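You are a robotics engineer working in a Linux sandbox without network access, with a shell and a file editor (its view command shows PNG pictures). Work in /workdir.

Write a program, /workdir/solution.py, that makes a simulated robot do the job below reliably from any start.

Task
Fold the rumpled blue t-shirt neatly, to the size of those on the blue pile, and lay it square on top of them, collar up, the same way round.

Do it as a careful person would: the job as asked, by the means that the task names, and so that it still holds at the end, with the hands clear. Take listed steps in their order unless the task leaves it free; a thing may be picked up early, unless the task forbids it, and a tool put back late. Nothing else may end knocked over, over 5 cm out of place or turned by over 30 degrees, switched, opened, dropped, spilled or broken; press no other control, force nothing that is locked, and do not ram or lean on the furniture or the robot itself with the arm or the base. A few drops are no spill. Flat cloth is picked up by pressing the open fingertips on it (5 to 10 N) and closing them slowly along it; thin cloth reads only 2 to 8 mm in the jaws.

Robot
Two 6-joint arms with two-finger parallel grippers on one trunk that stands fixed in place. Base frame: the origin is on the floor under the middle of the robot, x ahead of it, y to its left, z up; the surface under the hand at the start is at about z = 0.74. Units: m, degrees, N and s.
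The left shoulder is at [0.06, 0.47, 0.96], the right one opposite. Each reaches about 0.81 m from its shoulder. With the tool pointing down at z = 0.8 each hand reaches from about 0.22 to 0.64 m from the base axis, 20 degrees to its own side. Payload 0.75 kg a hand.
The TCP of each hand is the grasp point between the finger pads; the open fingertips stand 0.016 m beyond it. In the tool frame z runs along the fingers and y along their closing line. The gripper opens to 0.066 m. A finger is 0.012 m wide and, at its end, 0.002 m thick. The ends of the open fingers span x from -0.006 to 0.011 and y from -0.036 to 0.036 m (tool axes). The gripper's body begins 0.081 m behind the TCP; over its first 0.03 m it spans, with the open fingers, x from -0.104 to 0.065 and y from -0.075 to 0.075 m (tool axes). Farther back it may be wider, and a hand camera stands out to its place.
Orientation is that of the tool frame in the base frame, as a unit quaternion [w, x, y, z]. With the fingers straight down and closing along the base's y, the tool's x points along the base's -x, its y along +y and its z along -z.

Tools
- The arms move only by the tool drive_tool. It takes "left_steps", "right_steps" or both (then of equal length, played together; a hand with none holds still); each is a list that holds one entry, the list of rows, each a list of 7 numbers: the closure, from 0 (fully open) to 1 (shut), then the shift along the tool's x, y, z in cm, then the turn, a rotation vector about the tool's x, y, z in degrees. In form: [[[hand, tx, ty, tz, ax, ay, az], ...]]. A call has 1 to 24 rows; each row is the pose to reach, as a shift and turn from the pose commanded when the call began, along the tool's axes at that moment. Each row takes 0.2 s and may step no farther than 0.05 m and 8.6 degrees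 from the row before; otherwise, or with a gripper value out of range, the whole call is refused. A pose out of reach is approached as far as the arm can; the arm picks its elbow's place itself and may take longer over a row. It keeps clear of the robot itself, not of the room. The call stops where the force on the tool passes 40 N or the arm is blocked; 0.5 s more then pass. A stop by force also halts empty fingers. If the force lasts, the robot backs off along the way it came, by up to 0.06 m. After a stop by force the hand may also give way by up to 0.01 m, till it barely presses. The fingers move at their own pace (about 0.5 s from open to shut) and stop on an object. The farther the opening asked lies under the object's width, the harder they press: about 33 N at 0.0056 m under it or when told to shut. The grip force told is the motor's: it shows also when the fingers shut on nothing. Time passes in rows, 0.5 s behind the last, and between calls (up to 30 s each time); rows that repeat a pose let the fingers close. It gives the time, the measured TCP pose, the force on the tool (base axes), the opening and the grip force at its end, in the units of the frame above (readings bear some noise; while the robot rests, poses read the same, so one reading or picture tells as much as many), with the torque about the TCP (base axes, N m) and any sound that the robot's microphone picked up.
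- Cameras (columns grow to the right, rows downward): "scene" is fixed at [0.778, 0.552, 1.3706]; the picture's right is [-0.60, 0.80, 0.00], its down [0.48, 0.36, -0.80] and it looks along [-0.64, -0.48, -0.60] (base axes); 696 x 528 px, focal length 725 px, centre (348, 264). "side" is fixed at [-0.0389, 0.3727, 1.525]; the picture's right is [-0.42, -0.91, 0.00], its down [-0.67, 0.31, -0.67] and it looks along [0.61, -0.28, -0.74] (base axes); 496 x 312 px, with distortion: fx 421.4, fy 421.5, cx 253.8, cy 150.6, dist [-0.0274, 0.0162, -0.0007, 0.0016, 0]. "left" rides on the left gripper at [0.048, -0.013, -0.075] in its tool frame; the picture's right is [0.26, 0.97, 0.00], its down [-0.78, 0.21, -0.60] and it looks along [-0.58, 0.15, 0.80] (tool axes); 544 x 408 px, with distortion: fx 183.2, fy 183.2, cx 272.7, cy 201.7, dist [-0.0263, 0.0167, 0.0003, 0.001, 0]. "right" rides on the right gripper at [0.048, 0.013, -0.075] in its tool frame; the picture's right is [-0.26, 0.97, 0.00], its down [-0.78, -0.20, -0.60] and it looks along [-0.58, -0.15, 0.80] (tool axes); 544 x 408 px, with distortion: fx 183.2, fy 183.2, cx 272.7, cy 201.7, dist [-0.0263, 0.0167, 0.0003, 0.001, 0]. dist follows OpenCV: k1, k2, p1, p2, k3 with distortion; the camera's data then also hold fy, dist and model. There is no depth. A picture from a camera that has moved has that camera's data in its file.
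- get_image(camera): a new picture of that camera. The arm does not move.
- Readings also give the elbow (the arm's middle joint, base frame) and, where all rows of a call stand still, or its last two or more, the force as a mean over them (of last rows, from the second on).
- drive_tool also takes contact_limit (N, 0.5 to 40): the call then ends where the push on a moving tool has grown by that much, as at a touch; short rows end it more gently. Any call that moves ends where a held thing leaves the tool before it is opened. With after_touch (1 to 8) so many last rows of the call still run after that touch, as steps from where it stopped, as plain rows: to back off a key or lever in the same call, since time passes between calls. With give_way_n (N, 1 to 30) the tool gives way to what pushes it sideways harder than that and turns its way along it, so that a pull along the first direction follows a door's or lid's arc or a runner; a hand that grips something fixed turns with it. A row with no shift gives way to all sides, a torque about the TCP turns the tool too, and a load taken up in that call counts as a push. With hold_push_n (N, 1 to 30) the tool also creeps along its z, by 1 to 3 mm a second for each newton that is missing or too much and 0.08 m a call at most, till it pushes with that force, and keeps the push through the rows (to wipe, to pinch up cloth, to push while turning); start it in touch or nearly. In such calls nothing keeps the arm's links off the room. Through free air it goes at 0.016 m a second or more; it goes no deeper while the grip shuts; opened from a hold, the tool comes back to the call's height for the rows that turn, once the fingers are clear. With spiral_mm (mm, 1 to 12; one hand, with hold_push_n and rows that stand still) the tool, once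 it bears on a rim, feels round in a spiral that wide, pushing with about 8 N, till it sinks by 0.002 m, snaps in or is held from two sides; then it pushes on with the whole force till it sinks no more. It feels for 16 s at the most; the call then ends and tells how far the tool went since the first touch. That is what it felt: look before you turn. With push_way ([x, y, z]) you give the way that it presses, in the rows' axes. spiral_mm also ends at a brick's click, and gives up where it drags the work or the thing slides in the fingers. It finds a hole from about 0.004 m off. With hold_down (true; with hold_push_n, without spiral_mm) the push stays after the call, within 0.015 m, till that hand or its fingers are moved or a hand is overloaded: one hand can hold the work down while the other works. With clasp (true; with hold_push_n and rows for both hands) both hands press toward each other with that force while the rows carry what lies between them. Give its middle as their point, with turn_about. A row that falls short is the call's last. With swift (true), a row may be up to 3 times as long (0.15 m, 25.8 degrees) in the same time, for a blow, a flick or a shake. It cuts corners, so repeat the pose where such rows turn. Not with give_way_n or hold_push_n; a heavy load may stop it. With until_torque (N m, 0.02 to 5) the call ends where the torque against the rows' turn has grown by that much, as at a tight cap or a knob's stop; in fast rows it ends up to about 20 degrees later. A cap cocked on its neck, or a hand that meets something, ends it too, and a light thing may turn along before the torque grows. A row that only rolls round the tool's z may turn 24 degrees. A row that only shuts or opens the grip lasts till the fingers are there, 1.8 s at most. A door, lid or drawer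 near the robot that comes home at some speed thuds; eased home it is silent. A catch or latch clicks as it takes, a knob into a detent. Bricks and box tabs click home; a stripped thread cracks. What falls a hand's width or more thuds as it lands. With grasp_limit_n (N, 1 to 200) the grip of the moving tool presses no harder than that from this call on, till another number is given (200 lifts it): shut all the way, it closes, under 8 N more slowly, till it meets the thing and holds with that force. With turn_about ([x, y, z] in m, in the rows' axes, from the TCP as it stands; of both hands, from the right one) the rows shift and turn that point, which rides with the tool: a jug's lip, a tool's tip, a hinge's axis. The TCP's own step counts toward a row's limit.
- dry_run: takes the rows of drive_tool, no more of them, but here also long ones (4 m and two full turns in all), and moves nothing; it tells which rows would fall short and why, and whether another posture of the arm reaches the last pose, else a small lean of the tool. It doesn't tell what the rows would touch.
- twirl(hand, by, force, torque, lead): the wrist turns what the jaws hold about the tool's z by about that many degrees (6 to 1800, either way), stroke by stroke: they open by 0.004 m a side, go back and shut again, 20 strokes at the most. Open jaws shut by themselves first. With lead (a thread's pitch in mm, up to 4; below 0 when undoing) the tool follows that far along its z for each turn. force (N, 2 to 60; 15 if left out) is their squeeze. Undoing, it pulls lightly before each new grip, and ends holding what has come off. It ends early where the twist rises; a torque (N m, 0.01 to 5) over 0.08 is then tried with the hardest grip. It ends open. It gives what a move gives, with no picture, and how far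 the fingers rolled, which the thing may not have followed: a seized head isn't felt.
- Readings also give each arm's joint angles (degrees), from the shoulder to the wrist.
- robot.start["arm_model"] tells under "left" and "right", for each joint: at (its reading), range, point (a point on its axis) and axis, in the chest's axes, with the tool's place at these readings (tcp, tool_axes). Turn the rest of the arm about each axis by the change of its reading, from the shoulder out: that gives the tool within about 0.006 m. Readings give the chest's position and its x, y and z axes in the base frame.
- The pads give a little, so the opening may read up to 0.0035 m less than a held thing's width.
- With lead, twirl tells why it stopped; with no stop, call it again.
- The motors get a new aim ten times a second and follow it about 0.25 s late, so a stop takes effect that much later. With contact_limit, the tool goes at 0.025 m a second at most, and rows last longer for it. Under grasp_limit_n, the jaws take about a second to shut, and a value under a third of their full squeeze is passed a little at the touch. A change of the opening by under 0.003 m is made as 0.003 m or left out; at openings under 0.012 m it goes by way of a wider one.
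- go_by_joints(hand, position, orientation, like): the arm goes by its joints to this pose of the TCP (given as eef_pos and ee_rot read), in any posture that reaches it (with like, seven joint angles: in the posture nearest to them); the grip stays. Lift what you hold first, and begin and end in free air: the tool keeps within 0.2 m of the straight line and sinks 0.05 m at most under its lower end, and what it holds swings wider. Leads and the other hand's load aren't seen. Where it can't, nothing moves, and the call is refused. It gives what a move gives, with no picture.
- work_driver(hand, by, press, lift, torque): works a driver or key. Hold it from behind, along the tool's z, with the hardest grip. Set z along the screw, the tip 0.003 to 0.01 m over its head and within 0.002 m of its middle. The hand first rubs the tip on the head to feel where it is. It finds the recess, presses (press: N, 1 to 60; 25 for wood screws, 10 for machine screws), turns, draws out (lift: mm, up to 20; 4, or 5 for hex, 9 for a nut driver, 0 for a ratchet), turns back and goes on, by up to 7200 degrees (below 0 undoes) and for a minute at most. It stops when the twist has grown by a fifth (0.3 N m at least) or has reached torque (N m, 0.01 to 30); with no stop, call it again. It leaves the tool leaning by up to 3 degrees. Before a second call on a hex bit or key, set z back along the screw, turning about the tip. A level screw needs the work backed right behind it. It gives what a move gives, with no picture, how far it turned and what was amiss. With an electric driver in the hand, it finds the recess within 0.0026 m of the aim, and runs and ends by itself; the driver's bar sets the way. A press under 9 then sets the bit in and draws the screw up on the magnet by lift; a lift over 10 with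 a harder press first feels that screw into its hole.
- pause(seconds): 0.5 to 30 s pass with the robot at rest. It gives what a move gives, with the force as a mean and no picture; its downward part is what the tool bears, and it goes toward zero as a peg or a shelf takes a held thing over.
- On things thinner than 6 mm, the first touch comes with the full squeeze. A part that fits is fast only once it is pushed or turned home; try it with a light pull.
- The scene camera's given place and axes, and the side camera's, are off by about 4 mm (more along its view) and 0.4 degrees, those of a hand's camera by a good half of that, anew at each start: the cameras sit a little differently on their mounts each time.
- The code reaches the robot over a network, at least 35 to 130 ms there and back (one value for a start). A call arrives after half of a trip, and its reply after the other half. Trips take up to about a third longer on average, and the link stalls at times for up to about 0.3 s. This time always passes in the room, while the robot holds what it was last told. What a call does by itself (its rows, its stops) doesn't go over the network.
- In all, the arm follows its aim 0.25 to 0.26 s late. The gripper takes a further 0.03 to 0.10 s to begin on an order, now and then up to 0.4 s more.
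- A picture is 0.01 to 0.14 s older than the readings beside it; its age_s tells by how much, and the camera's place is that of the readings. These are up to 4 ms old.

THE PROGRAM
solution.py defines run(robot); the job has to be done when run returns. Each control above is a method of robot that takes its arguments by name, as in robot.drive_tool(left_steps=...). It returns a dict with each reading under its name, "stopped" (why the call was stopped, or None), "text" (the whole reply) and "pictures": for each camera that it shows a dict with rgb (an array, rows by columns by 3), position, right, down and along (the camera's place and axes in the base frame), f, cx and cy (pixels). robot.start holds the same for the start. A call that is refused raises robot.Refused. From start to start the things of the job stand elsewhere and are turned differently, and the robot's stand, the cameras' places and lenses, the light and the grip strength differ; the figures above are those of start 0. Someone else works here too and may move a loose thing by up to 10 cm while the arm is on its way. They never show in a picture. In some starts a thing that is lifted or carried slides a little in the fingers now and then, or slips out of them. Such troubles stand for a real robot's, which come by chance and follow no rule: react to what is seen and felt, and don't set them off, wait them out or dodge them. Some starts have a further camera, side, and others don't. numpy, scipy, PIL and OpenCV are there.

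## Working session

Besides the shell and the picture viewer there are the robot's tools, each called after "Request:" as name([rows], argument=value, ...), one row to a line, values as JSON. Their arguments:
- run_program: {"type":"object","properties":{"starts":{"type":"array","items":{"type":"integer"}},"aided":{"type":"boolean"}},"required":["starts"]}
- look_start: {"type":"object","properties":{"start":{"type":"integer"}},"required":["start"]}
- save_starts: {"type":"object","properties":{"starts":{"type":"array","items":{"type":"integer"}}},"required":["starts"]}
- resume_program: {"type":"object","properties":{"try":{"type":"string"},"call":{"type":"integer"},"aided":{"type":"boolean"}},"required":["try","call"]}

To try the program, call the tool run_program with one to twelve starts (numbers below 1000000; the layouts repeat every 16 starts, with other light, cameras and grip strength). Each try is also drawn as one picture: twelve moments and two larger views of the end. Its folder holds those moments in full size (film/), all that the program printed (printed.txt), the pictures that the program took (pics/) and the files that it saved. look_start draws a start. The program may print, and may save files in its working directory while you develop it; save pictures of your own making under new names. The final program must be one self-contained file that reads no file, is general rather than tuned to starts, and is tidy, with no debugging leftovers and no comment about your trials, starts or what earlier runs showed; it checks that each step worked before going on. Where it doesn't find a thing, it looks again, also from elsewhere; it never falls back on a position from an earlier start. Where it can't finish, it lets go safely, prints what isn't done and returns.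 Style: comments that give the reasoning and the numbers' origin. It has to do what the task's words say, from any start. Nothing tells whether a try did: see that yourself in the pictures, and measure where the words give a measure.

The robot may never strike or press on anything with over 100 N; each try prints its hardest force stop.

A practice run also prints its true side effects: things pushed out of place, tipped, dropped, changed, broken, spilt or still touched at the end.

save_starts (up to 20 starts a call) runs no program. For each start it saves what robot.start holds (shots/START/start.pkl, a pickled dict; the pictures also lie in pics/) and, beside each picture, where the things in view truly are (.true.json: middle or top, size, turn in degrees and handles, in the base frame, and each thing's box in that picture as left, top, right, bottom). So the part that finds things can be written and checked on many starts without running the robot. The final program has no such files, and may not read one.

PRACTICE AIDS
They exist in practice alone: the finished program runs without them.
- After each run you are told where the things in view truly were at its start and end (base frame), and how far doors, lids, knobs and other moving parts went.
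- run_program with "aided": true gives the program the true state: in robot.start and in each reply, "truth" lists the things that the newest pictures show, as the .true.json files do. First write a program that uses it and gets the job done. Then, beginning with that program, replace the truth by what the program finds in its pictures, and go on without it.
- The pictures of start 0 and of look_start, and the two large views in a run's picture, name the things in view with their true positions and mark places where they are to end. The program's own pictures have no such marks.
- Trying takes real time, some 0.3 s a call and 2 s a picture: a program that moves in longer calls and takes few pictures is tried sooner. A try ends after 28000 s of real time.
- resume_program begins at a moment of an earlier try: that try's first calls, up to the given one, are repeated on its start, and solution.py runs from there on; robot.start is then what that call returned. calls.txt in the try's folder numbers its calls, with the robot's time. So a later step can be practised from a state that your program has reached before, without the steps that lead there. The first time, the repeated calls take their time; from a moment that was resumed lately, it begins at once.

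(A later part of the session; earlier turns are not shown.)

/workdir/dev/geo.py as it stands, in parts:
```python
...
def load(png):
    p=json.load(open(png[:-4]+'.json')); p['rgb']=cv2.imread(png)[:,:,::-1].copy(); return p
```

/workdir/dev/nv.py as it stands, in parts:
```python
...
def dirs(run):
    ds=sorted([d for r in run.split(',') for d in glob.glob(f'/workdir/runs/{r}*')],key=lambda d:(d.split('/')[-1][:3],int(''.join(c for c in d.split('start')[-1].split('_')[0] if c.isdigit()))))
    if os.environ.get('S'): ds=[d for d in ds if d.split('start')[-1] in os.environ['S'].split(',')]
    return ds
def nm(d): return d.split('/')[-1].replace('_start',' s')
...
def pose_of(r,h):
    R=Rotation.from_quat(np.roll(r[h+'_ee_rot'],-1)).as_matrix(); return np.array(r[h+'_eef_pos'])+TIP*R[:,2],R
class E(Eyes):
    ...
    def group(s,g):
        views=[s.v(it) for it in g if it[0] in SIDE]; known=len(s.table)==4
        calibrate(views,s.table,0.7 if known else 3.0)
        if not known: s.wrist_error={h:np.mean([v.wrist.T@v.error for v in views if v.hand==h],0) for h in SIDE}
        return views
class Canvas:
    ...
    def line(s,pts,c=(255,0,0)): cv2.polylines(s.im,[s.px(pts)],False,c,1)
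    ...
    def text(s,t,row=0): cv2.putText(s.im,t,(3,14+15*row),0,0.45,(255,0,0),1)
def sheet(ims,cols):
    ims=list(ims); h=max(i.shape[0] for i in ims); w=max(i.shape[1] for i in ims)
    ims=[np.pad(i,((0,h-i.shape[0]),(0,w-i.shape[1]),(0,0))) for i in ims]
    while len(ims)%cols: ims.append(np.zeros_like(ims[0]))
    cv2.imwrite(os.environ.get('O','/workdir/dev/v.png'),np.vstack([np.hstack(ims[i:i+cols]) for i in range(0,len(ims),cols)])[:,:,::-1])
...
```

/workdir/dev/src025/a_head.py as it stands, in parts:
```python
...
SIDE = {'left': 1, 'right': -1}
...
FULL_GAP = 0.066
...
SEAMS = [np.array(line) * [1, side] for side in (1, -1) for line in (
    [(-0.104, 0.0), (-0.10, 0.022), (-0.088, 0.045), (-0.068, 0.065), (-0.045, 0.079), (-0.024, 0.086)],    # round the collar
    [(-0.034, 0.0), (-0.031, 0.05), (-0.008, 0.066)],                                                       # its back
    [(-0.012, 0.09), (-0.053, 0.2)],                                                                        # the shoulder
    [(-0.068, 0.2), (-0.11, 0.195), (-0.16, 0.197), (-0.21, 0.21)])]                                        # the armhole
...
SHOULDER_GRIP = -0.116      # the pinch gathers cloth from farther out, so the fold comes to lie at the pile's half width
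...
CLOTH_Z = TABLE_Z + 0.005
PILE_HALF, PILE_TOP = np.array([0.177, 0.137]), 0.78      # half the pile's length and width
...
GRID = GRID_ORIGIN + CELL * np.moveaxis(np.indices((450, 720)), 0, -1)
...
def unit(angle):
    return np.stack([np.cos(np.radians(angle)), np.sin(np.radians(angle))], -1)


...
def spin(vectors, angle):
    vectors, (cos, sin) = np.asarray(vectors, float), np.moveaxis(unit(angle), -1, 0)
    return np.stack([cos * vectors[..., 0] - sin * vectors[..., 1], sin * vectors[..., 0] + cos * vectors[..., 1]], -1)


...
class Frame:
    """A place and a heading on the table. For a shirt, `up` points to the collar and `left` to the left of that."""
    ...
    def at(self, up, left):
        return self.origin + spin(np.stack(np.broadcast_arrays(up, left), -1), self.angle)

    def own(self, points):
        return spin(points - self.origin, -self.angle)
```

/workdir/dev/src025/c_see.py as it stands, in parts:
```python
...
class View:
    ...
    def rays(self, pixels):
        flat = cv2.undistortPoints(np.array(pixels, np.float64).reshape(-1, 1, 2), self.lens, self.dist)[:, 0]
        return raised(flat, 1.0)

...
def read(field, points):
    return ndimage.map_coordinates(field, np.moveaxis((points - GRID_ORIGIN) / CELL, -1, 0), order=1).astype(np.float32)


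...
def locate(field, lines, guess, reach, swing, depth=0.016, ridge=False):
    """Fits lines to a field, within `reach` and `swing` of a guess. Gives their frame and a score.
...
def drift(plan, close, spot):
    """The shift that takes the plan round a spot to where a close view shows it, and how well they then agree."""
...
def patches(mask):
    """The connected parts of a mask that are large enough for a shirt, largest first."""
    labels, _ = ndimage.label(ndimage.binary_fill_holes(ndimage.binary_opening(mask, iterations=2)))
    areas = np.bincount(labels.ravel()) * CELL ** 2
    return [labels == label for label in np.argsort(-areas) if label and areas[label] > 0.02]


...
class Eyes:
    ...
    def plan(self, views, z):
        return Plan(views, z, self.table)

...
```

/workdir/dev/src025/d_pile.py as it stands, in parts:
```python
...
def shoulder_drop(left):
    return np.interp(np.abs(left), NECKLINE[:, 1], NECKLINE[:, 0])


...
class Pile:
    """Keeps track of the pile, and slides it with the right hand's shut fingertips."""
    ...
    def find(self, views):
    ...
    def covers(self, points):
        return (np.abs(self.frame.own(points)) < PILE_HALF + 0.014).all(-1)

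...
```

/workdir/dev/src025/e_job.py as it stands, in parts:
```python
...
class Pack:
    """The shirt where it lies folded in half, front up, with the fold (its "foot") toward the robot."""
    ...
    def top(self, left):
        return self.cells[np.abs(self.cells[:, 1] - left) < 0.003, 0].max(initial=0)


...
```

```bash
cd /workdir; cat > dev/cl.py <<'E'
exec(open('/workdir/dev/nv.py').read())
# clean runs: the hand's pose from its camera's
def mount(h):
    s=SIDE[h]; A=np.array([[0.26*s,0.97,0],[-0.78,0.205*s,-0.60],[-0.58,0.15*s,0.80]]).T
    p=json.load(open(f'/workdir/start0/pics/000_{h}.json')); q={'left':[-0.004,0.001,1.0,0.001],'right':[-0.003,-0.001,1.0,-0.005]}[h]
    R=Rotation.from_quat(np.roll(q,-1)).as_matrix(); return R.T@np.array([p['right'],p['down'],p['along']]).T,np.array([0.048,-0.013*s,-0.075])
MOUNT={h:mount(h) for h in SIDE}
def item(f):
    h=f.split('_')[-1][:-4]; p=json.load(open(f[:-4]+'.json')); A,o=MOUNT[h]
    R=Rotation.from_matrix(np.array([p['right'],p['down'],p['along']]).T@A.T); pos=np.array(p['position'])-R.as_matrix()@o
    return (h,f,{h+'_eef_pos':pos,h+'_ee_rot':np.roll(R.as_quat(),1)},int(f.split('/')[-1][:3]))
def items(d): return [item(f) for f in sorted(glob.glob(d+'/pics/*.png')) if f.endswith(('left.png','right.png')) and '/000_' not in f]
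def tipof(it): return pose_of(it[2],it[0])[0]
def surveys(I):
    return [I[i:i+4] for i in range(len(I)-3) if [x[0] for x in I[i:i+4]]==['left','right','left','right'] and all(tipof(x)[2]>1 for x in I[i:i+4])]
E
cat > dev/t46.py <<'E'
exec(open('/workdir/dev/cl.py').read())
def say(*a): pass
from multiprocessing import Pool
def one(d):
    I=items(d); e=E(); e.group(I[:4]); V=e.group(I[-2:])
    c=(tipof(I[-2])[:2]+[0.1,0]); f=Frame(c,0)
    cv=Canvas(V,float(os.environ.get('Z',0.795)),f,(-0.24,0.23),(-0.19,0.19),0.001,power=12); cv.text(nm(d)); return cv.im
with Pool(2) as P: sheet(P.map(one,dirs(sys.argv[1])),5)
E
python dev/t46.py 025; python - <<'E'
import cv2,glob,numpy as np
ims=[]
for d in sorted(glob.glob('/workdir/runs/025*')):
    im=cv2.imread(sorted(glob.glob(d+'/film/*'))[-1]); ims.append(im)
print(ims[0].shape, cv2.imread(d+'/film.png').shape)
E
```

```text
(400, 640, 3) (1000, 1280, 3)
```

View /workdir/dev/v.png

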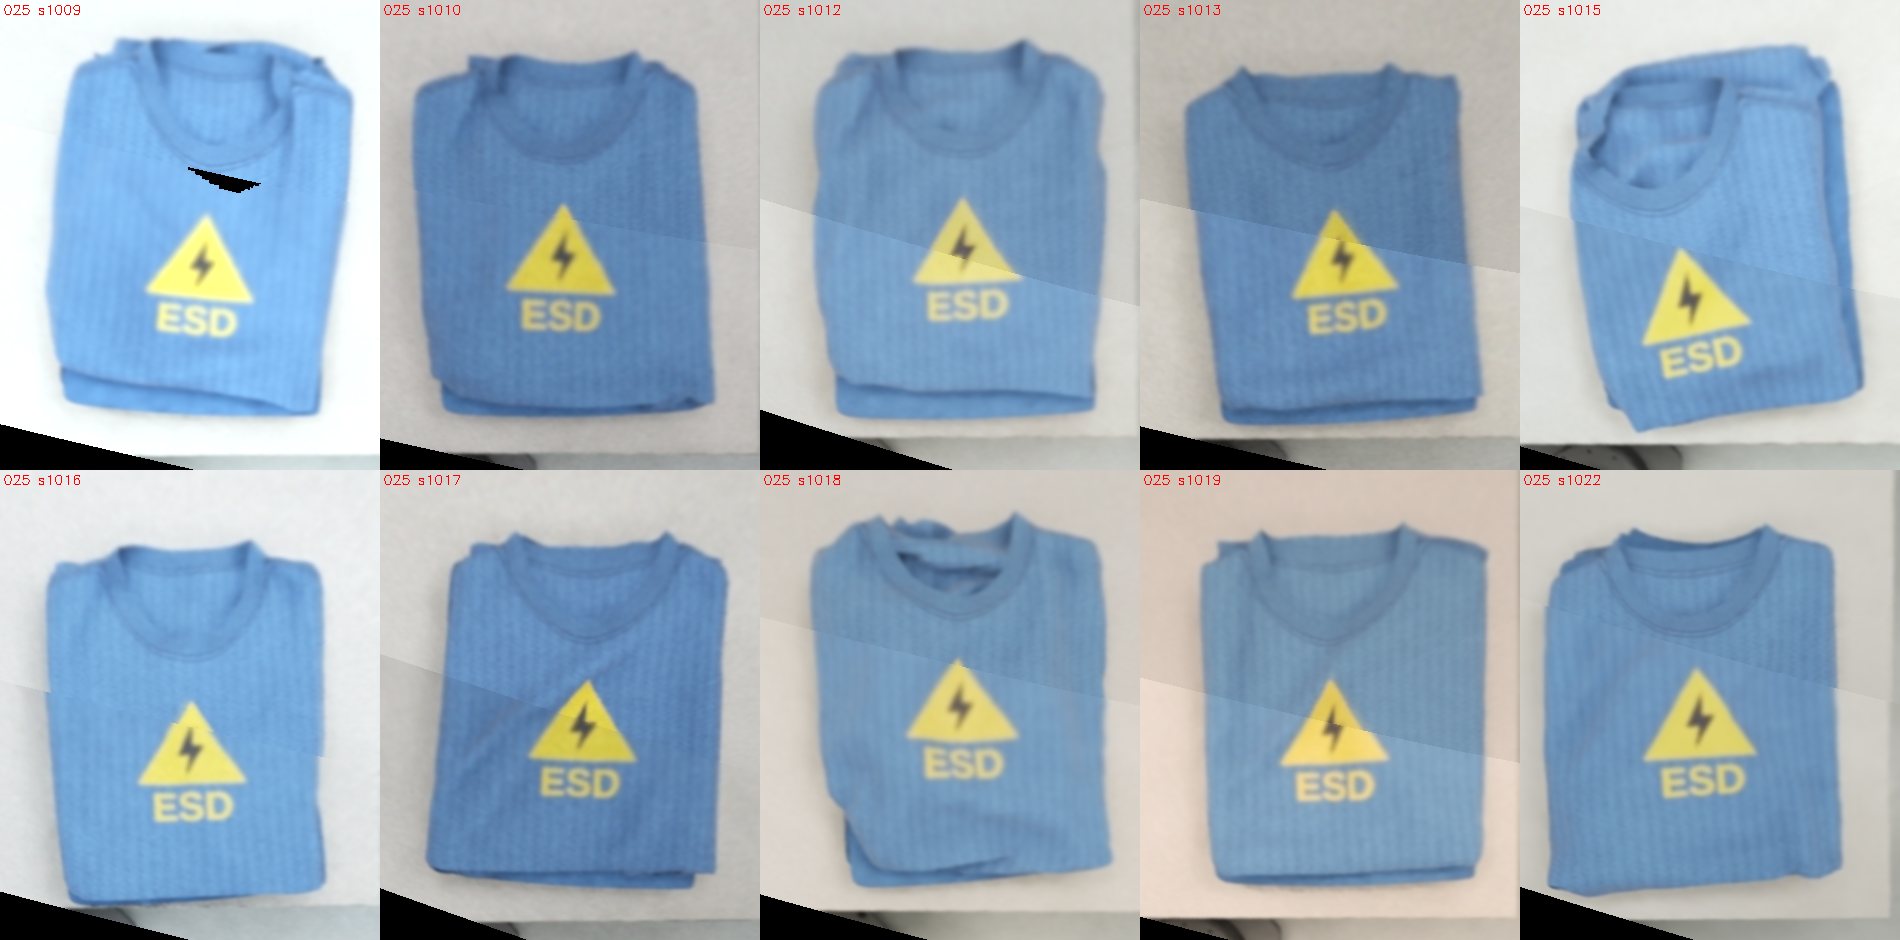

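View /workdir/runs/025_start1022/film.png

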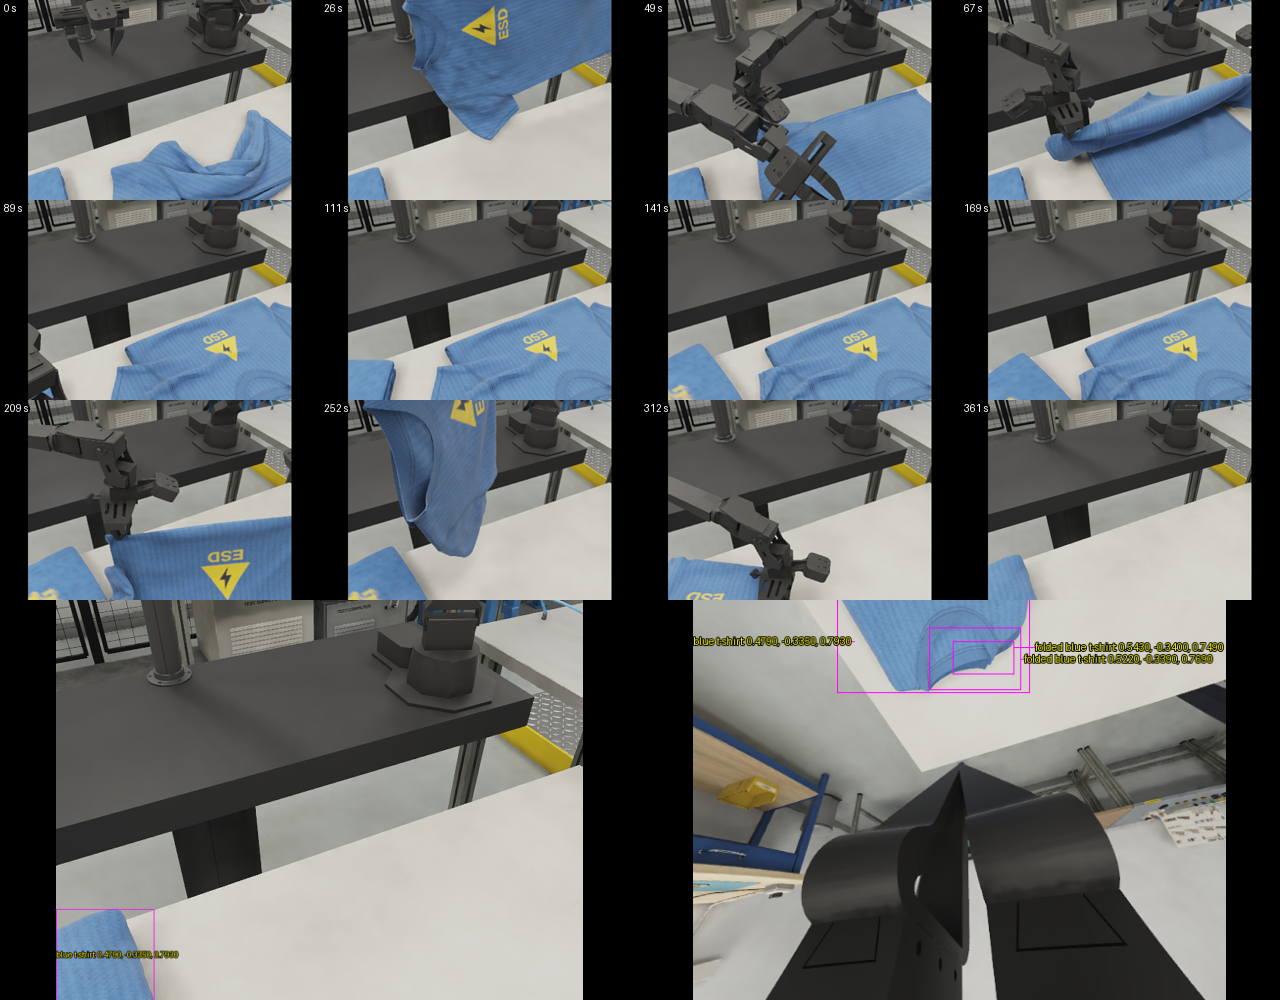

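```bash
cd /workdir; cat > dev/t47.py <<'E'
exec(open('/workdir/dev/cl.py').read())
OUT=[]
def say(*a): OUT.append(a)
from multiprocessing import Pool
def one(d):
    I=items(d); e=E(); S=surveys(I); e.group(S[0]); p=Pile(None,e); ims=[]; txt=[nm(d)+' surveys %d'%len(S)]
    for g in S[-2:] if len(S)<5 else S[-3:]:
        V=e.group(g); p.frame=None; p.find(V); plan=e.plan(V,CLOTH_Z); plan.cloth[p.covers(GRID)]=0; k=Pack(plan,patches(plan.cloth>0)[0])
        txt.append('   '+' '.join(str(round(float(x),3)) if isinstance(x,(float,np.floating)) else str(x) for x in OUT[-1])+' lower %.3f'%k.hem)
        cv=Canvas(V,0.745,BASE,(0.23,0.75),(-0.22,0.56),0.0016); cv.text(nm(d))
        for l in SEAMS: cv.line(k.front.at(*l.T))
        ims.append(cv.im)
    return ims[-2:],'\n'.join(txt)
with Pool(2) as P: R=P.map(one,dirs(sys.argv[1]))
for r in R: print(r[1])
sheet([i for r in R for i in r[0]],4)
E
python dev/t47.py 025 | sed 's/np.float64//g'
```

```text
025 s1009 surveys 4
   pack foot [0.32 0.21] -0.5 0.909 width 0.491 collar [0.325 0.015] -0.5 clear 0.561 hem 0.038 0.045 foot [0.0, 0.003, -0.002, 0.001, 0.006] lower 0.338
   pack foot [0.363 0.188] -21.0 0.929 width 0.491 collar [0.335 0.016] 0.5 clear 0.645 hem 0.031 0.039 foot [-0.002, 0.0, 0.002, -0.0, -0.002] lower 0.342
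025 s1010 surveys 4
   pack foot [0.284 0.232] 2.5 0.898 width 0.479 collar [0.343 0.   ] -3.5 clear 0.369 hem 0.023 0.026 foot [0.001, -0.0, -0.0, -0.002, 0.003] lower 0.334
   pack foot [0.347 0.208] -22.5 0.913 width 0.484 collar [ 0.361 -0.002] -3.0 clear 0.447 hem 0.012 0.017 foot [0.003, 0.0, -0.003, -0.001, 0.005] lower 0.343
025 s1012 surveys 4
   pack foot [0.288 0.237] -1.0 0.84 width 0.474 collar [0.355 0.032] 3.5 clear 0.147 hem -0.014 -0.004 foot [0.006, 0.001, 0.001, 0.004, 0.001] lower 0.324
   pack foot [0.345 0.21 ] -22.0 0.909 width 0.483 collar [0.354 0.02 ] 3.0 clear 0.319 hem -0.013 0.011 foot [0.007, -0.0, -0.001, -0.0, 0.001] lower 0.322
025 s1013 surveys 4
   pack foot [0.297 0.244] -0.5 0.803 width 0.476 collar [0.349 0.026] 4.0 clear 0.164 hem -0.01 -0.005 foot [0.007, 0.003, -0.002, 0.002, 0.004] lower 0.323
   pack foot [0.333 0.208] -20.0 0.91 width 0.488 collar [0.34  0.016] 1.5 clear 0.535 hem 0.01 0.012 foot [0.001, 0.002, -0.003, -0.001, 0.004] lower 0.329
025 s1015 surveys 4
   pack foot [0.29  0.236] 1.0 0.865 width 0.488 collar [0.333 0.   ] -1.0 clear 0.565 hem 0.028 0.034 foot [0.01, -0.002, -0.0, 0.001, 0.002] lower 0.335
   pack foot [0.357 0.198] -21.0 0.883 width 0.467 collar [ 0.345 -0.002] 1.0 clear 0.34 hem 0.011 0.034 foot [0.003, -0.0, -0.001, -0.001, 0.002] lower 0.334
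025 s1016 surveys 4
   pack foot [0.296 0.23 ] 0.0 0.837 width 0.478 collar [0.343 0.034] 3.5 clear 0.19 hem -0.002 0.004 foot [-0.01, 0.006, -0.0, 0.002, 0.006] lower 0.323
   pack foot [0.346 0.204] -22.0 0.929 width 0.487 collar [0.353 0.016] -0.5 clear 0.39 hem -0.003 -0.0 foot [-0.001, -0.001, -0.002, -0.001, 0.002] lower 0.324
025 s1017 surveys 4
   pack foot [0.29  0.242] 1.5 0.887 width 0.49 collar [0.333 0.003] -2.0 clear 0.459 hem 0.027 0.027 foot [0.004, 0.002, 0.0, 0.0, 0.003] lower 0.331
   pack foot [0.347 0.208] -23.0 0.932 width 0.486 collar [0.337 0.012] 0.0 clear 0.588 hem 0.029 0.028 foot [0.0, -0.001, 0.001, 0.002, -0.0] lower 0.341
025 s1018 surveys 4
   pack foot [0.315 0.213] 0.5 0.881 width 0.481 collar [0.349 0.006] -1.5 clear 0.484 hem 0.007 0.009 foot [0.001, 0.006, 0.001, 0.0, 0.001] lower 0.329
   pack foot [0.359 0.194] -19.0 0.894 width 0.475 collar [ 0.361 -0.   ] 0.0 clear 0.333 hem -0.024 0.002 foot [0.003, -0.001, -0.0, 0.0, 0.003] lower 0.313
025 s1019 surveys 4
   pack foot [0.289 0.237] -0.5 0.838 width 0.477 collar [0.335 0.01 ] -1.5 clear 0.512 hem 0.029 0.032 foot [0.001, 0.001, -0.002, 0.002, 0.006] lower 0.337
   pack foot [0.341 0.204] -20.0 0.923 width 0.481 collar [0.345 0.008] -0.5 clear 0.454 hem 0.02 0.025 foot [0.005, 0.0, -0.0, 0.0, 0.001] lower 0.340
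025 s1022 surveys 4
   pack foot [0.317 0.207] 2.5 0.921 width 0.488 collar [0.341 0.001] -4.0 clear 0.425 hem 0.021 0.026 foot [0.0, 0.0, 0.001, 0.0, 0.003] lower 0.330
   pack foot [0.358 0.195] -21.5 0.938 width 0.487 collar [0.355 0.018] 0.0 clear 0.424 hem -0.002 0.005 foot [-0.002, -0.001, -0.001, -0.003, -0.002] lower 0.328
```

View /workdir/dev/v.png

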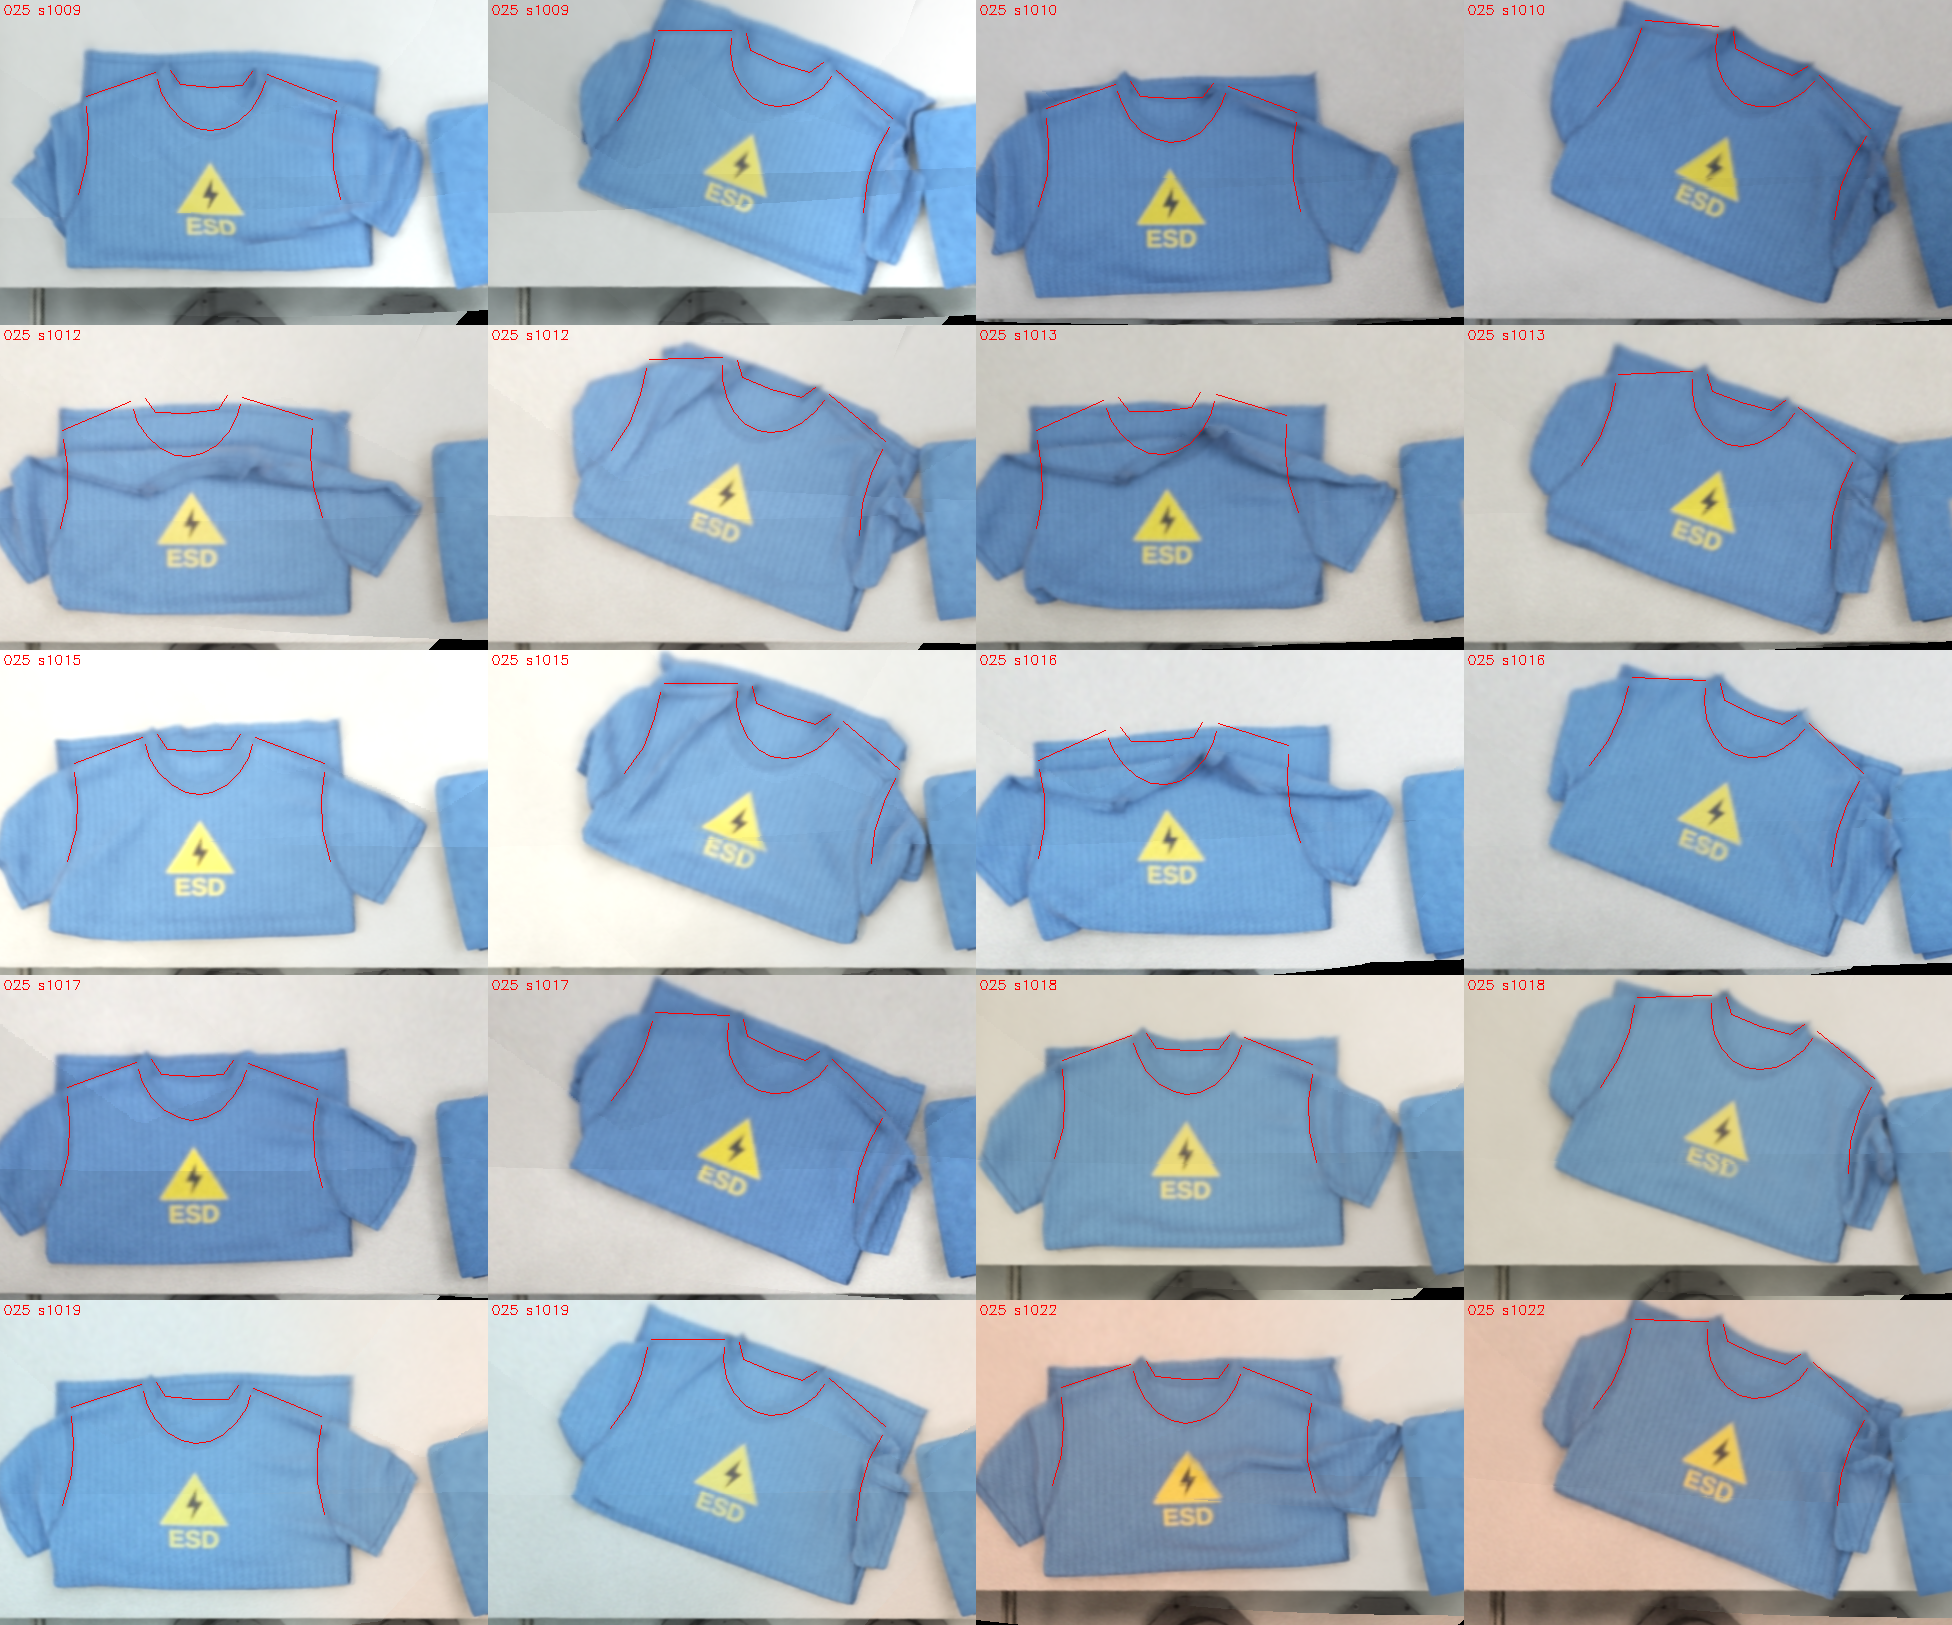

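```bash
cd /workdir; ls runs/025_start1015 runs/024_start898; cat > dev/t48.py <<'E'
exec(open('/workdir/dev/cl.py').read())
def say(*a): pass
from multiprocessing import Pool
def one(d):
    I=items(d); e=E(); S=surveys(I); e.group(S[0]); p=Pile(None,e); g=S[-1]
    V=e.group(g); p.find(V); plan=e.plan(V,CLOTH_Z); plan.cloth[p.covers(GRID)]=0; k=Pack(plan,patches(plan.cloth>0)[0])
    near = np.clip(k.hem - 0.005, k.shoulder[0] - 0.035, k.shoulder[0]) + 0.002
    gap = np.clip(2 * (k.top(k.shoulder[1]) + 0.014 - near), 0.05, FULL_GAP); spot=k.frame.at(near,k.shoulder[1])
    after=[x for x in I if x[3]>g[-1][3]]; it=after[0]; v=e.v(it,True); sh,ag=drift(plan,e.plan([v],CLOTH_Z),spot); s2=sh*min(1,0.012/(np.linalg.norm(sh)+1e-9))
    f=Frame(spot,k.frame.angle); ims=[]
    for VV,c in((V,spot),([v],spot+s2)):
        cv=Canvas(VV,0.745,f,(-0.09,0.08),(-0.14,0.10),0.0006)
        g_=cv.im.astype(np.float32); m=cv2.GaussianBlur(g_,(0,0),25); cv.im=np.clip(m+2.5*(g_-m),0,255).astype(np.uint8)
        for s in(1,-1): cv.dot(c+s*gap/2*unit(k.frame.angle),(255,0,0),3)
        cv.dot(c,(255,255,0),2); cv.text(nm(d)+' sh %s gap %.3f'%(spin(sh,-k.frame.angle).round(3),gap)); ims.append(cv.im)
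    return ims
with Pool(2) as P: R=P.map(one,dirs(sys.argv[1]))
sheet([i for r in R for i in r],4)
E
python dev/t48.py 025; python - <<'E'
import cv2,glob,numpy as np
ims=[]
for s in (1015,1018,1010,1022):
    fs=sorted(glob.glob(f'/workdir/runs/025_start{s}/film/*')); print(s,[f.split('/')[-1] for f in fs[7:11]]); ims.append(np.hstack([cv2.imread(f)[:,50:590] for f in fs[7:11]]))
cv2.imwrite('/workdir/dev/w.png',cv2.resize(np.vstack(ims),None,fx=0.8,fy=0.8))
E
```

```text
runs/024_start898:
calls.txt
dbg.txt
film
film.png
log.pkl
pics
printed.txt
solution.py

runs/025_start1015:
calls.txt
film
film.png
pics
printed.txt
solution.py
1015 ['07_158s.png', '08_190s.png', '09_229s.png', '10_274s.png']
1018 ['07_153s.png', '08_181s.png', '09_214s.png', '10_272s.png']
1010 ['07_156s.png', '08_192s.png', '09_227s.png', '10_267s.png']
1022 ['07_169s.png', '08_209s.png', '09_252s.png', '10_312s.png']
```

View /workdir/dev/v.png

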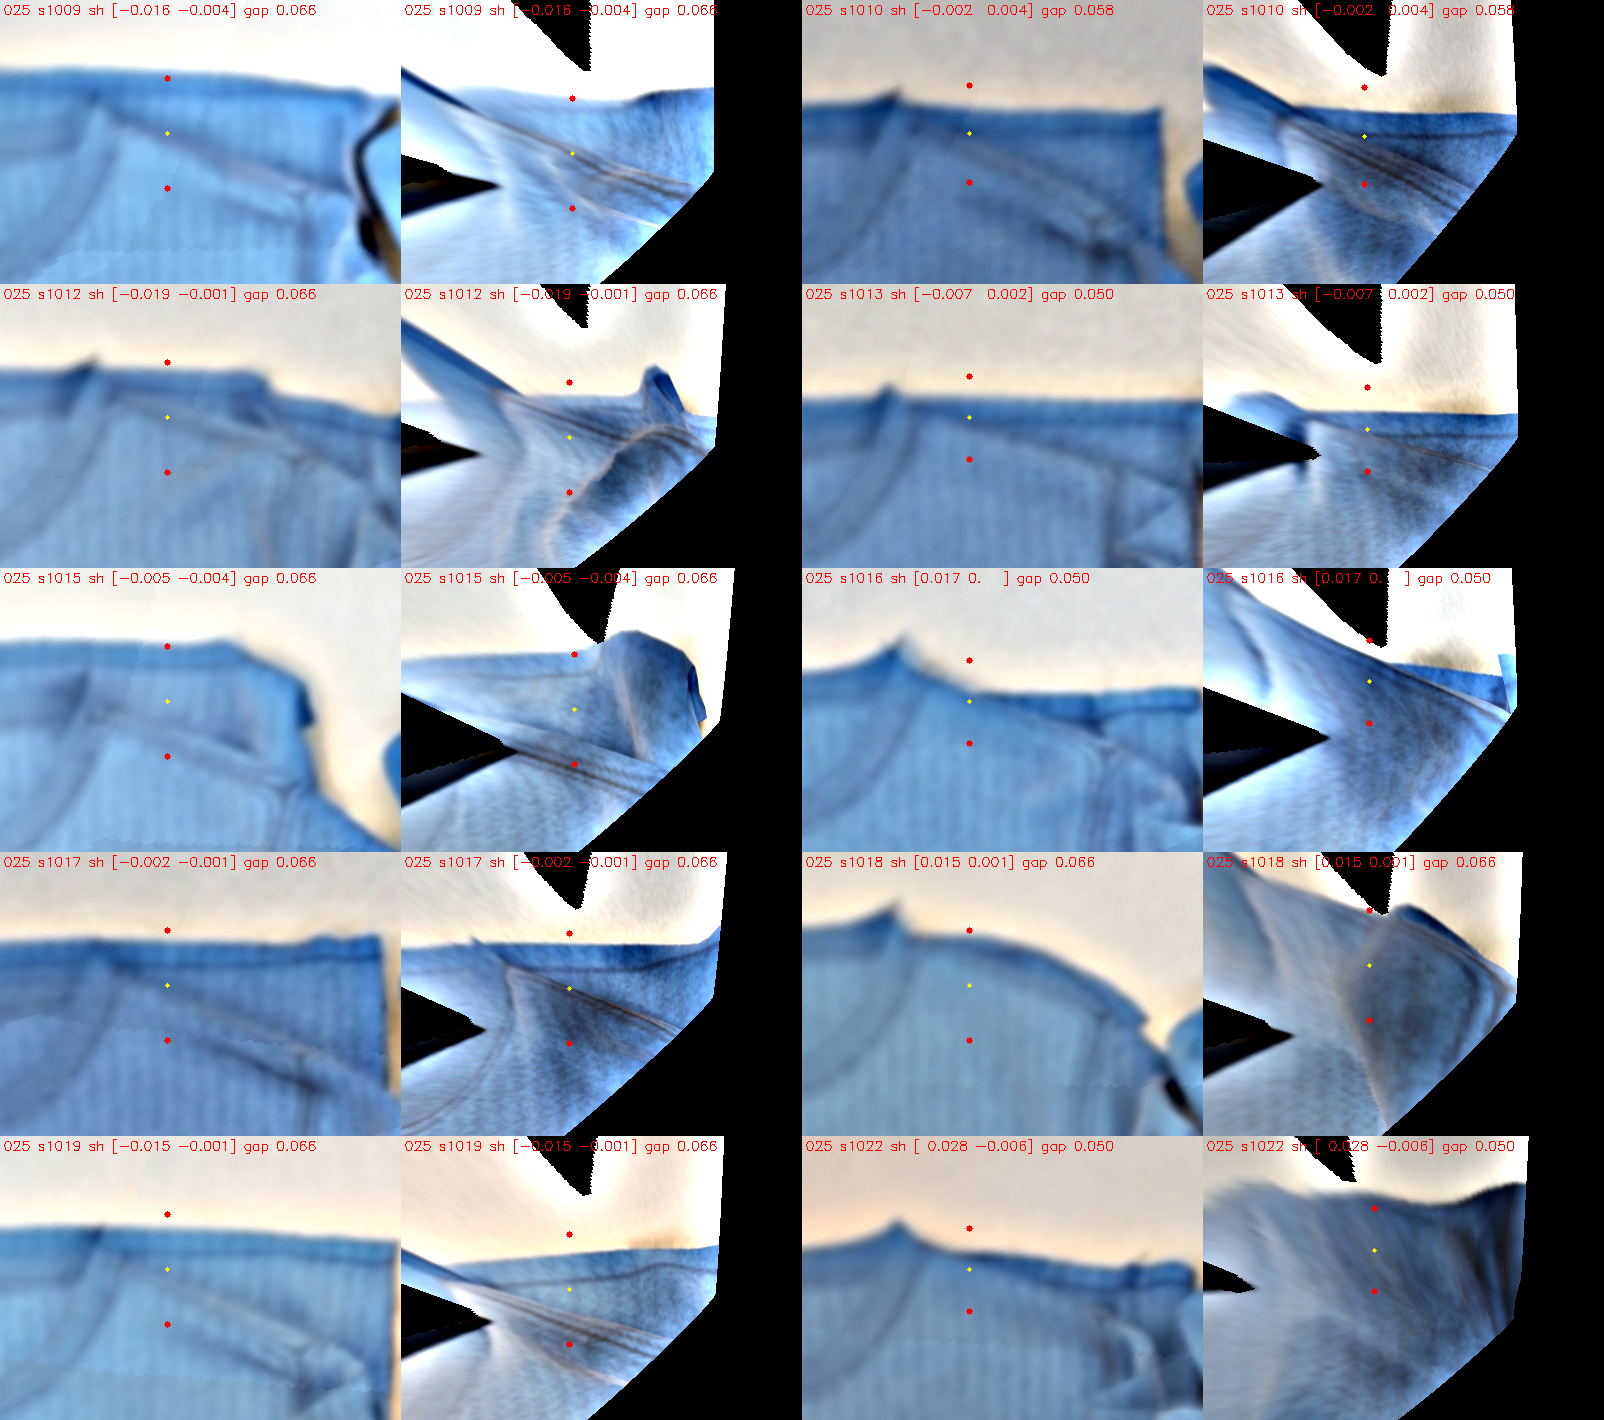

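View /workdir/dev/w.png

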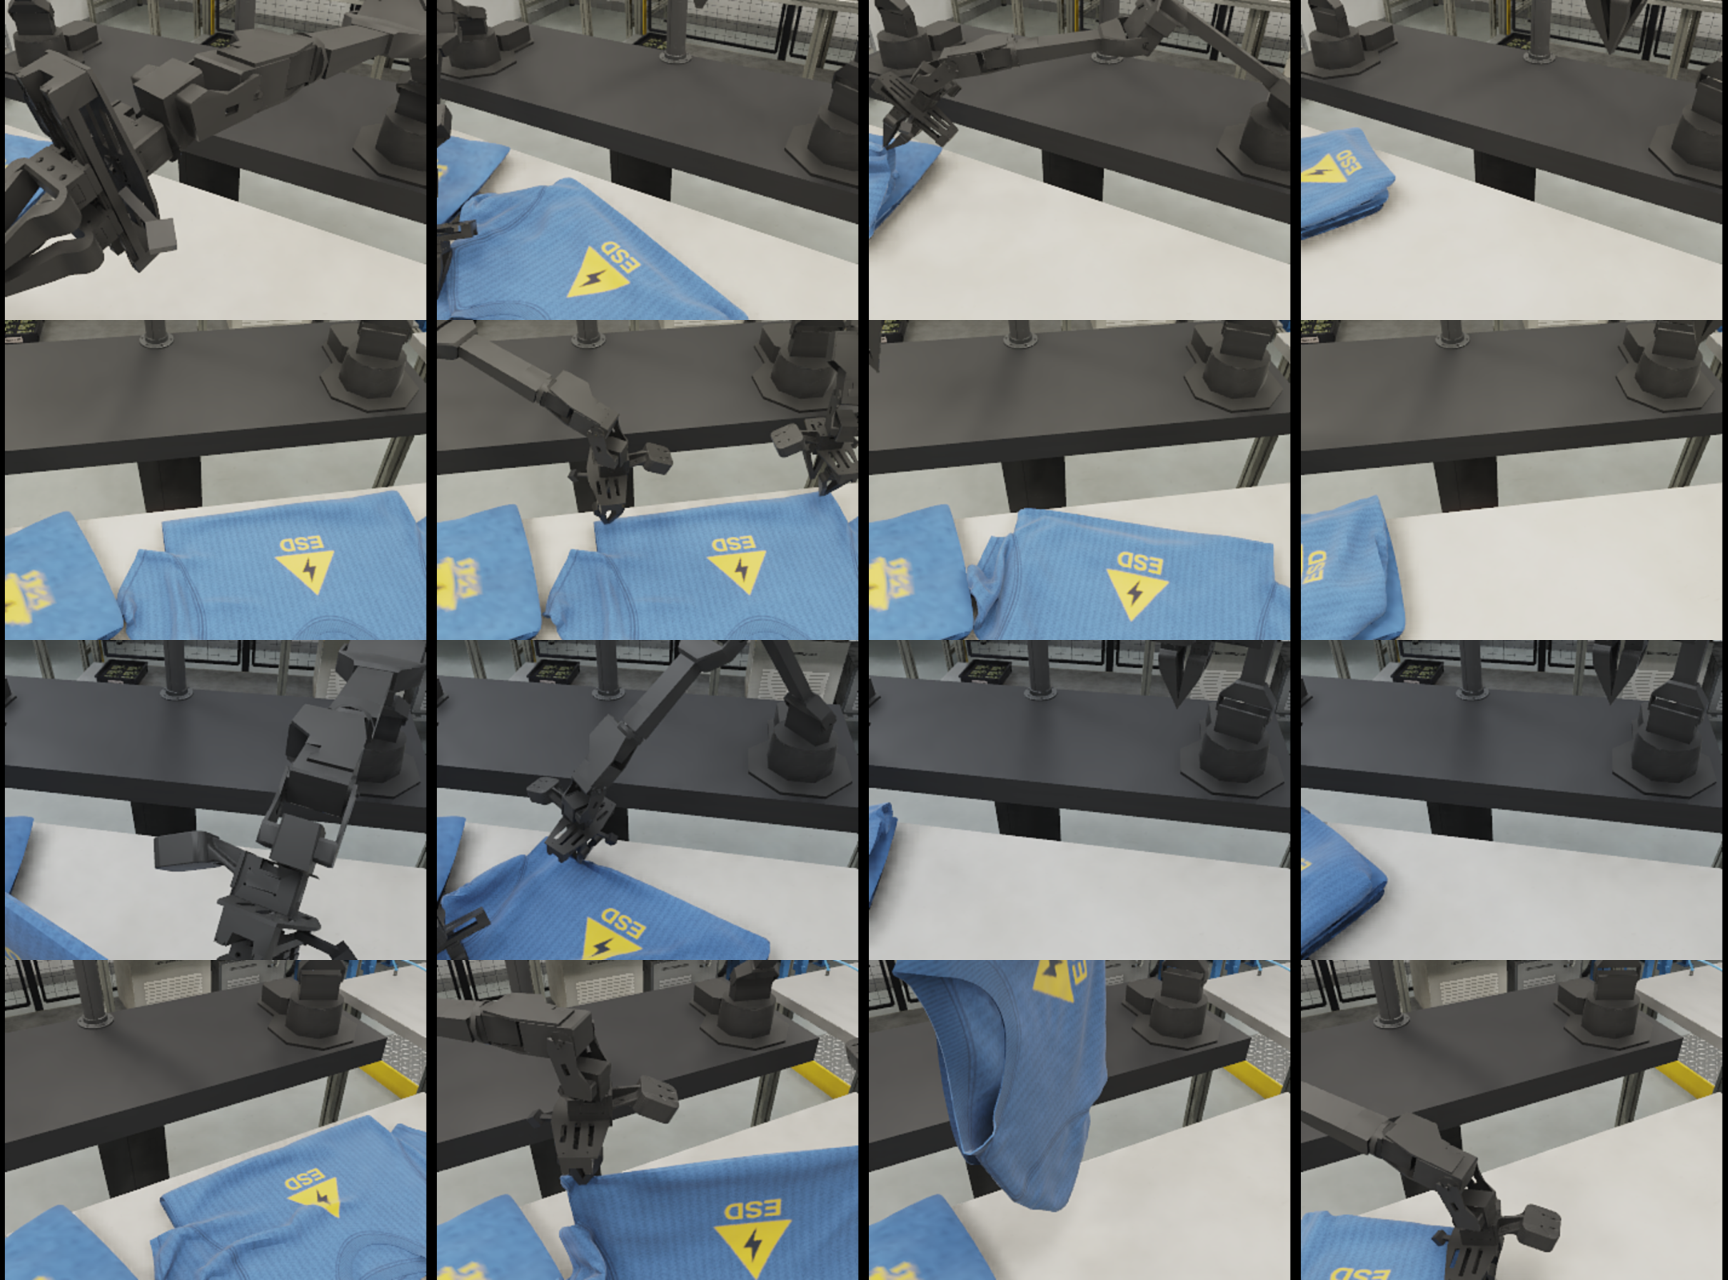

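```bash
cd /workdir; cat > dev/t49.py <<'E'
exec(open('/workdir/dev/cl.py').read())
def say(*a): pass
from multiprocessing import Pool
def one(d):
    I=items(d); e=E(); S=surveys(I)
    if len(S)!=4: return None
    e.group(S[0]); p=Pile(None,e); g=S[-1]
    try:
        V=e.group(g); p.find(V)
    except Setback: return None
    plan=e.plan(V,CLOTH_Z); plan.cloth[p.covers(GRID)]=0; k=Pack(plan,patches(plan.cloth>0)[0])
    if not k.found or not k.open: return None
    loc,sc=locate(plan.seams,SEAMS[4:],k.front,0.02,4,0.007,True)
    sh=k.frame.own(loc.at(shoulder_drop(SHOULDER_GRIP),SHOULDER_GRIP))
    edge=p.frame.own(k.frame.at(np.linspace(0.1,0.34,25),-0.247)); q=np.abs(edge)-PILE_HALF; cl=(np.linalg.norm(np.maximum(q,0),axis=1)+np.minimum(q.max(1),0)).min()
    txt='%s local %s %.2f %.1f | clear %.3f width %.3f tops R%.3f R%.3f S%.3f L%.3f sh %.3f pile %s %d'%(nm(d),(sh-k.shoulder).round(3),sc,loc.angle-k.front.angle,cl,k.width,k.top(-0.225),k.top(-0.2),k.top(k.shoulder[1]),k.top(0.2),k.shoulder[0],p.frame.origin.round(3),p.frame.angle)
    cv=Canvas(V,0.745,k.frame,(0.17,0.39),(-0.33,0.0),0.001); g_=cv.im.astype(np.float32); m=cv2.GaussianBlur(g_,(0,0),25); cv.im=np.clip(m+2.5*(g_-m),0,255).astype(np.uint8)
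    cv.dot(k.frame.at(*k.shoulder)); cv.dot(k.frame.at(*sh),(255,255,0)); cv.text(nm(d)+' cl %.3f'%cl)
    return txt,cv.im
with Pool(2) as P: R=[r for r in P.map(one,dirs(sys.argv[1])) if r]
for r in R: print(r[0])
sheet([r[1] for r in R],6)
E
time python dev/t49.py 023,024,025
```

```text
024 s897 local [-0.002  0.003] 0.44 -2.0 | clear -0.032 width 0.481 tops R0.236 R0.334 S0.345 L0.318 sh 0.335 pile [ 0.447 -0.316] -83
024 s898 local [-0.001 -0.002] 0.67 -0.5 | clear 0.009 width 0.482 tops R0.344 R0.341 S0.344 L0.333 sh 0.322 pile [ 0.427 -0.337] -82
024 s899 local [ 0.    -0.002] 0.57 0.0 | clear -0.002 width 0.488 tops R0.325 R0.332 S0.338 L0.312 sh 0.336 pile [ 0.424 -0.327] -80
024 s900 local [ 0.009 -0.003] 0.56 -2.5 | clear -0.008 width 0.480 tops R0.336 R0.336 S0.342 L0.332 sh 0.304 pile [ 0.434 -0.324] -76
024 s902 local [-0.     0.002] 0.49 1.0 | clear -0.012 width 0.476 tops R0.336 R0.337 S0.340 L0.318 sh 0.311 pile [ 0.432 -0.32 ] -67
024 s903 local [-0.     0.003] 0.62 2.0 | clear 0.002 width 0.481 tops R0.342 R0.342 S0.343 L0.323 sh 0.318 pile [ 0.437 -0.324] -78
024 s904 local [ 0.001 -0.002] 0.47 -0.5 | clear -0.006 width 0.484 tops R0.336 R0.339 S0.339 L0.329 sh 0.323 pile [ 0.425 -0.311] -78
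024 s909 local [-0.002  0.003] 0.44 1.0 | clear -0.029 width 0.486 tops R0.239 R0.336 S0.346 L0.332 sh 0.328 pile [ 0.463 -0.319] -76
024 s910 local [0.001 0.002] 0.46 0.5 | clear -0.012 width 0.486 tops R0.283 R0.313 S0.339 L0.318 sh 0.339 pile [ 0.451 -0.323] -81
024 s911 local [-0.001 -0.001] 0.48 -1.5 | clear -0.006 width 0.473 tops R0.330 R0.333 S0.339 L0.335 sh 0.308 pile [ 0.435 -0.328] -79
025 s1009 local [-0.     0.001] 0.71 2.0 | clear -0.021 width 0.491 tops R0.334 R0.339 S0.350 L0.350 sh 0.311 pile [ 0.454 -0.316] -80
025 s1010 local [0.    0.002] 0.52 0.0 | clear -0.003 width 0.484 tops R0.344 R0.344 S0.347 L0.337 sh 0.330 pile [ 0.432 -0.331] -77
025 s1012 local [-0.013  0.006] 0.34 -5.5 | clear -0.007 width 0.483 tops R0.309 R0.325 S0.346 L0.312 sh 0.335 pile [ 0.435 -0.319] -83
025 s1013 local [-0.     0.001] 0.64 2.0 | clear -0.013 width 0.488 tops R0.329 R0.331 S0.331 L0.324 sh 0.319 pile [ 0.438 -0.306] -81
025 s1015 local [-0.009  0.012] 0.36 -3.5 | clear 0.000 width 0.467 tops R0.258 R0.335 S0.357 L0.330 sh 0.322 pile [ 0.437 -0.331] -79
025 s1016 local [-0.001  0.001] 0.41 -1.5 | clear -0.015 width 0.487 tops R0.330 R0.326 S0.327 L0.318 sh 0.327 pile [ 0.426 -0.312] -81
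025 s1017 local [-0.001  0.001] 0.63 1.5 | clear -0.003 width 0.486 tops R0.343 R0.344 S0.340 L0.333 sh 0.312 pile [ 0.427 -0.328] -81
025 s1018 local [-0.007  0.002] 0.39 -4.5 | clear -0.010 width 0.475 tops R0.251 R0.310 S0.338 L0.324 sh 0.336 pile [ 0.444 -0.313] -77
025 s1019 local [-0.002  0.   ] 0.48 -1.0 | clear 0.001 width 0.481 tops R0.338 R0.339 S0.344 L0.340 sh 0.319 pile [ 0.426 -0.326] -74
025 s1022 local [-0.001  0.002] 0.37 0.5 | clear -0.017 width 0.487 tops R0.329 R0.327 S0.335 L0.330 sh 0.330 pile [ 0.444 -0.315] -80
real	0m41.211s
user	1m4.901s
sys	0m2.044s
```

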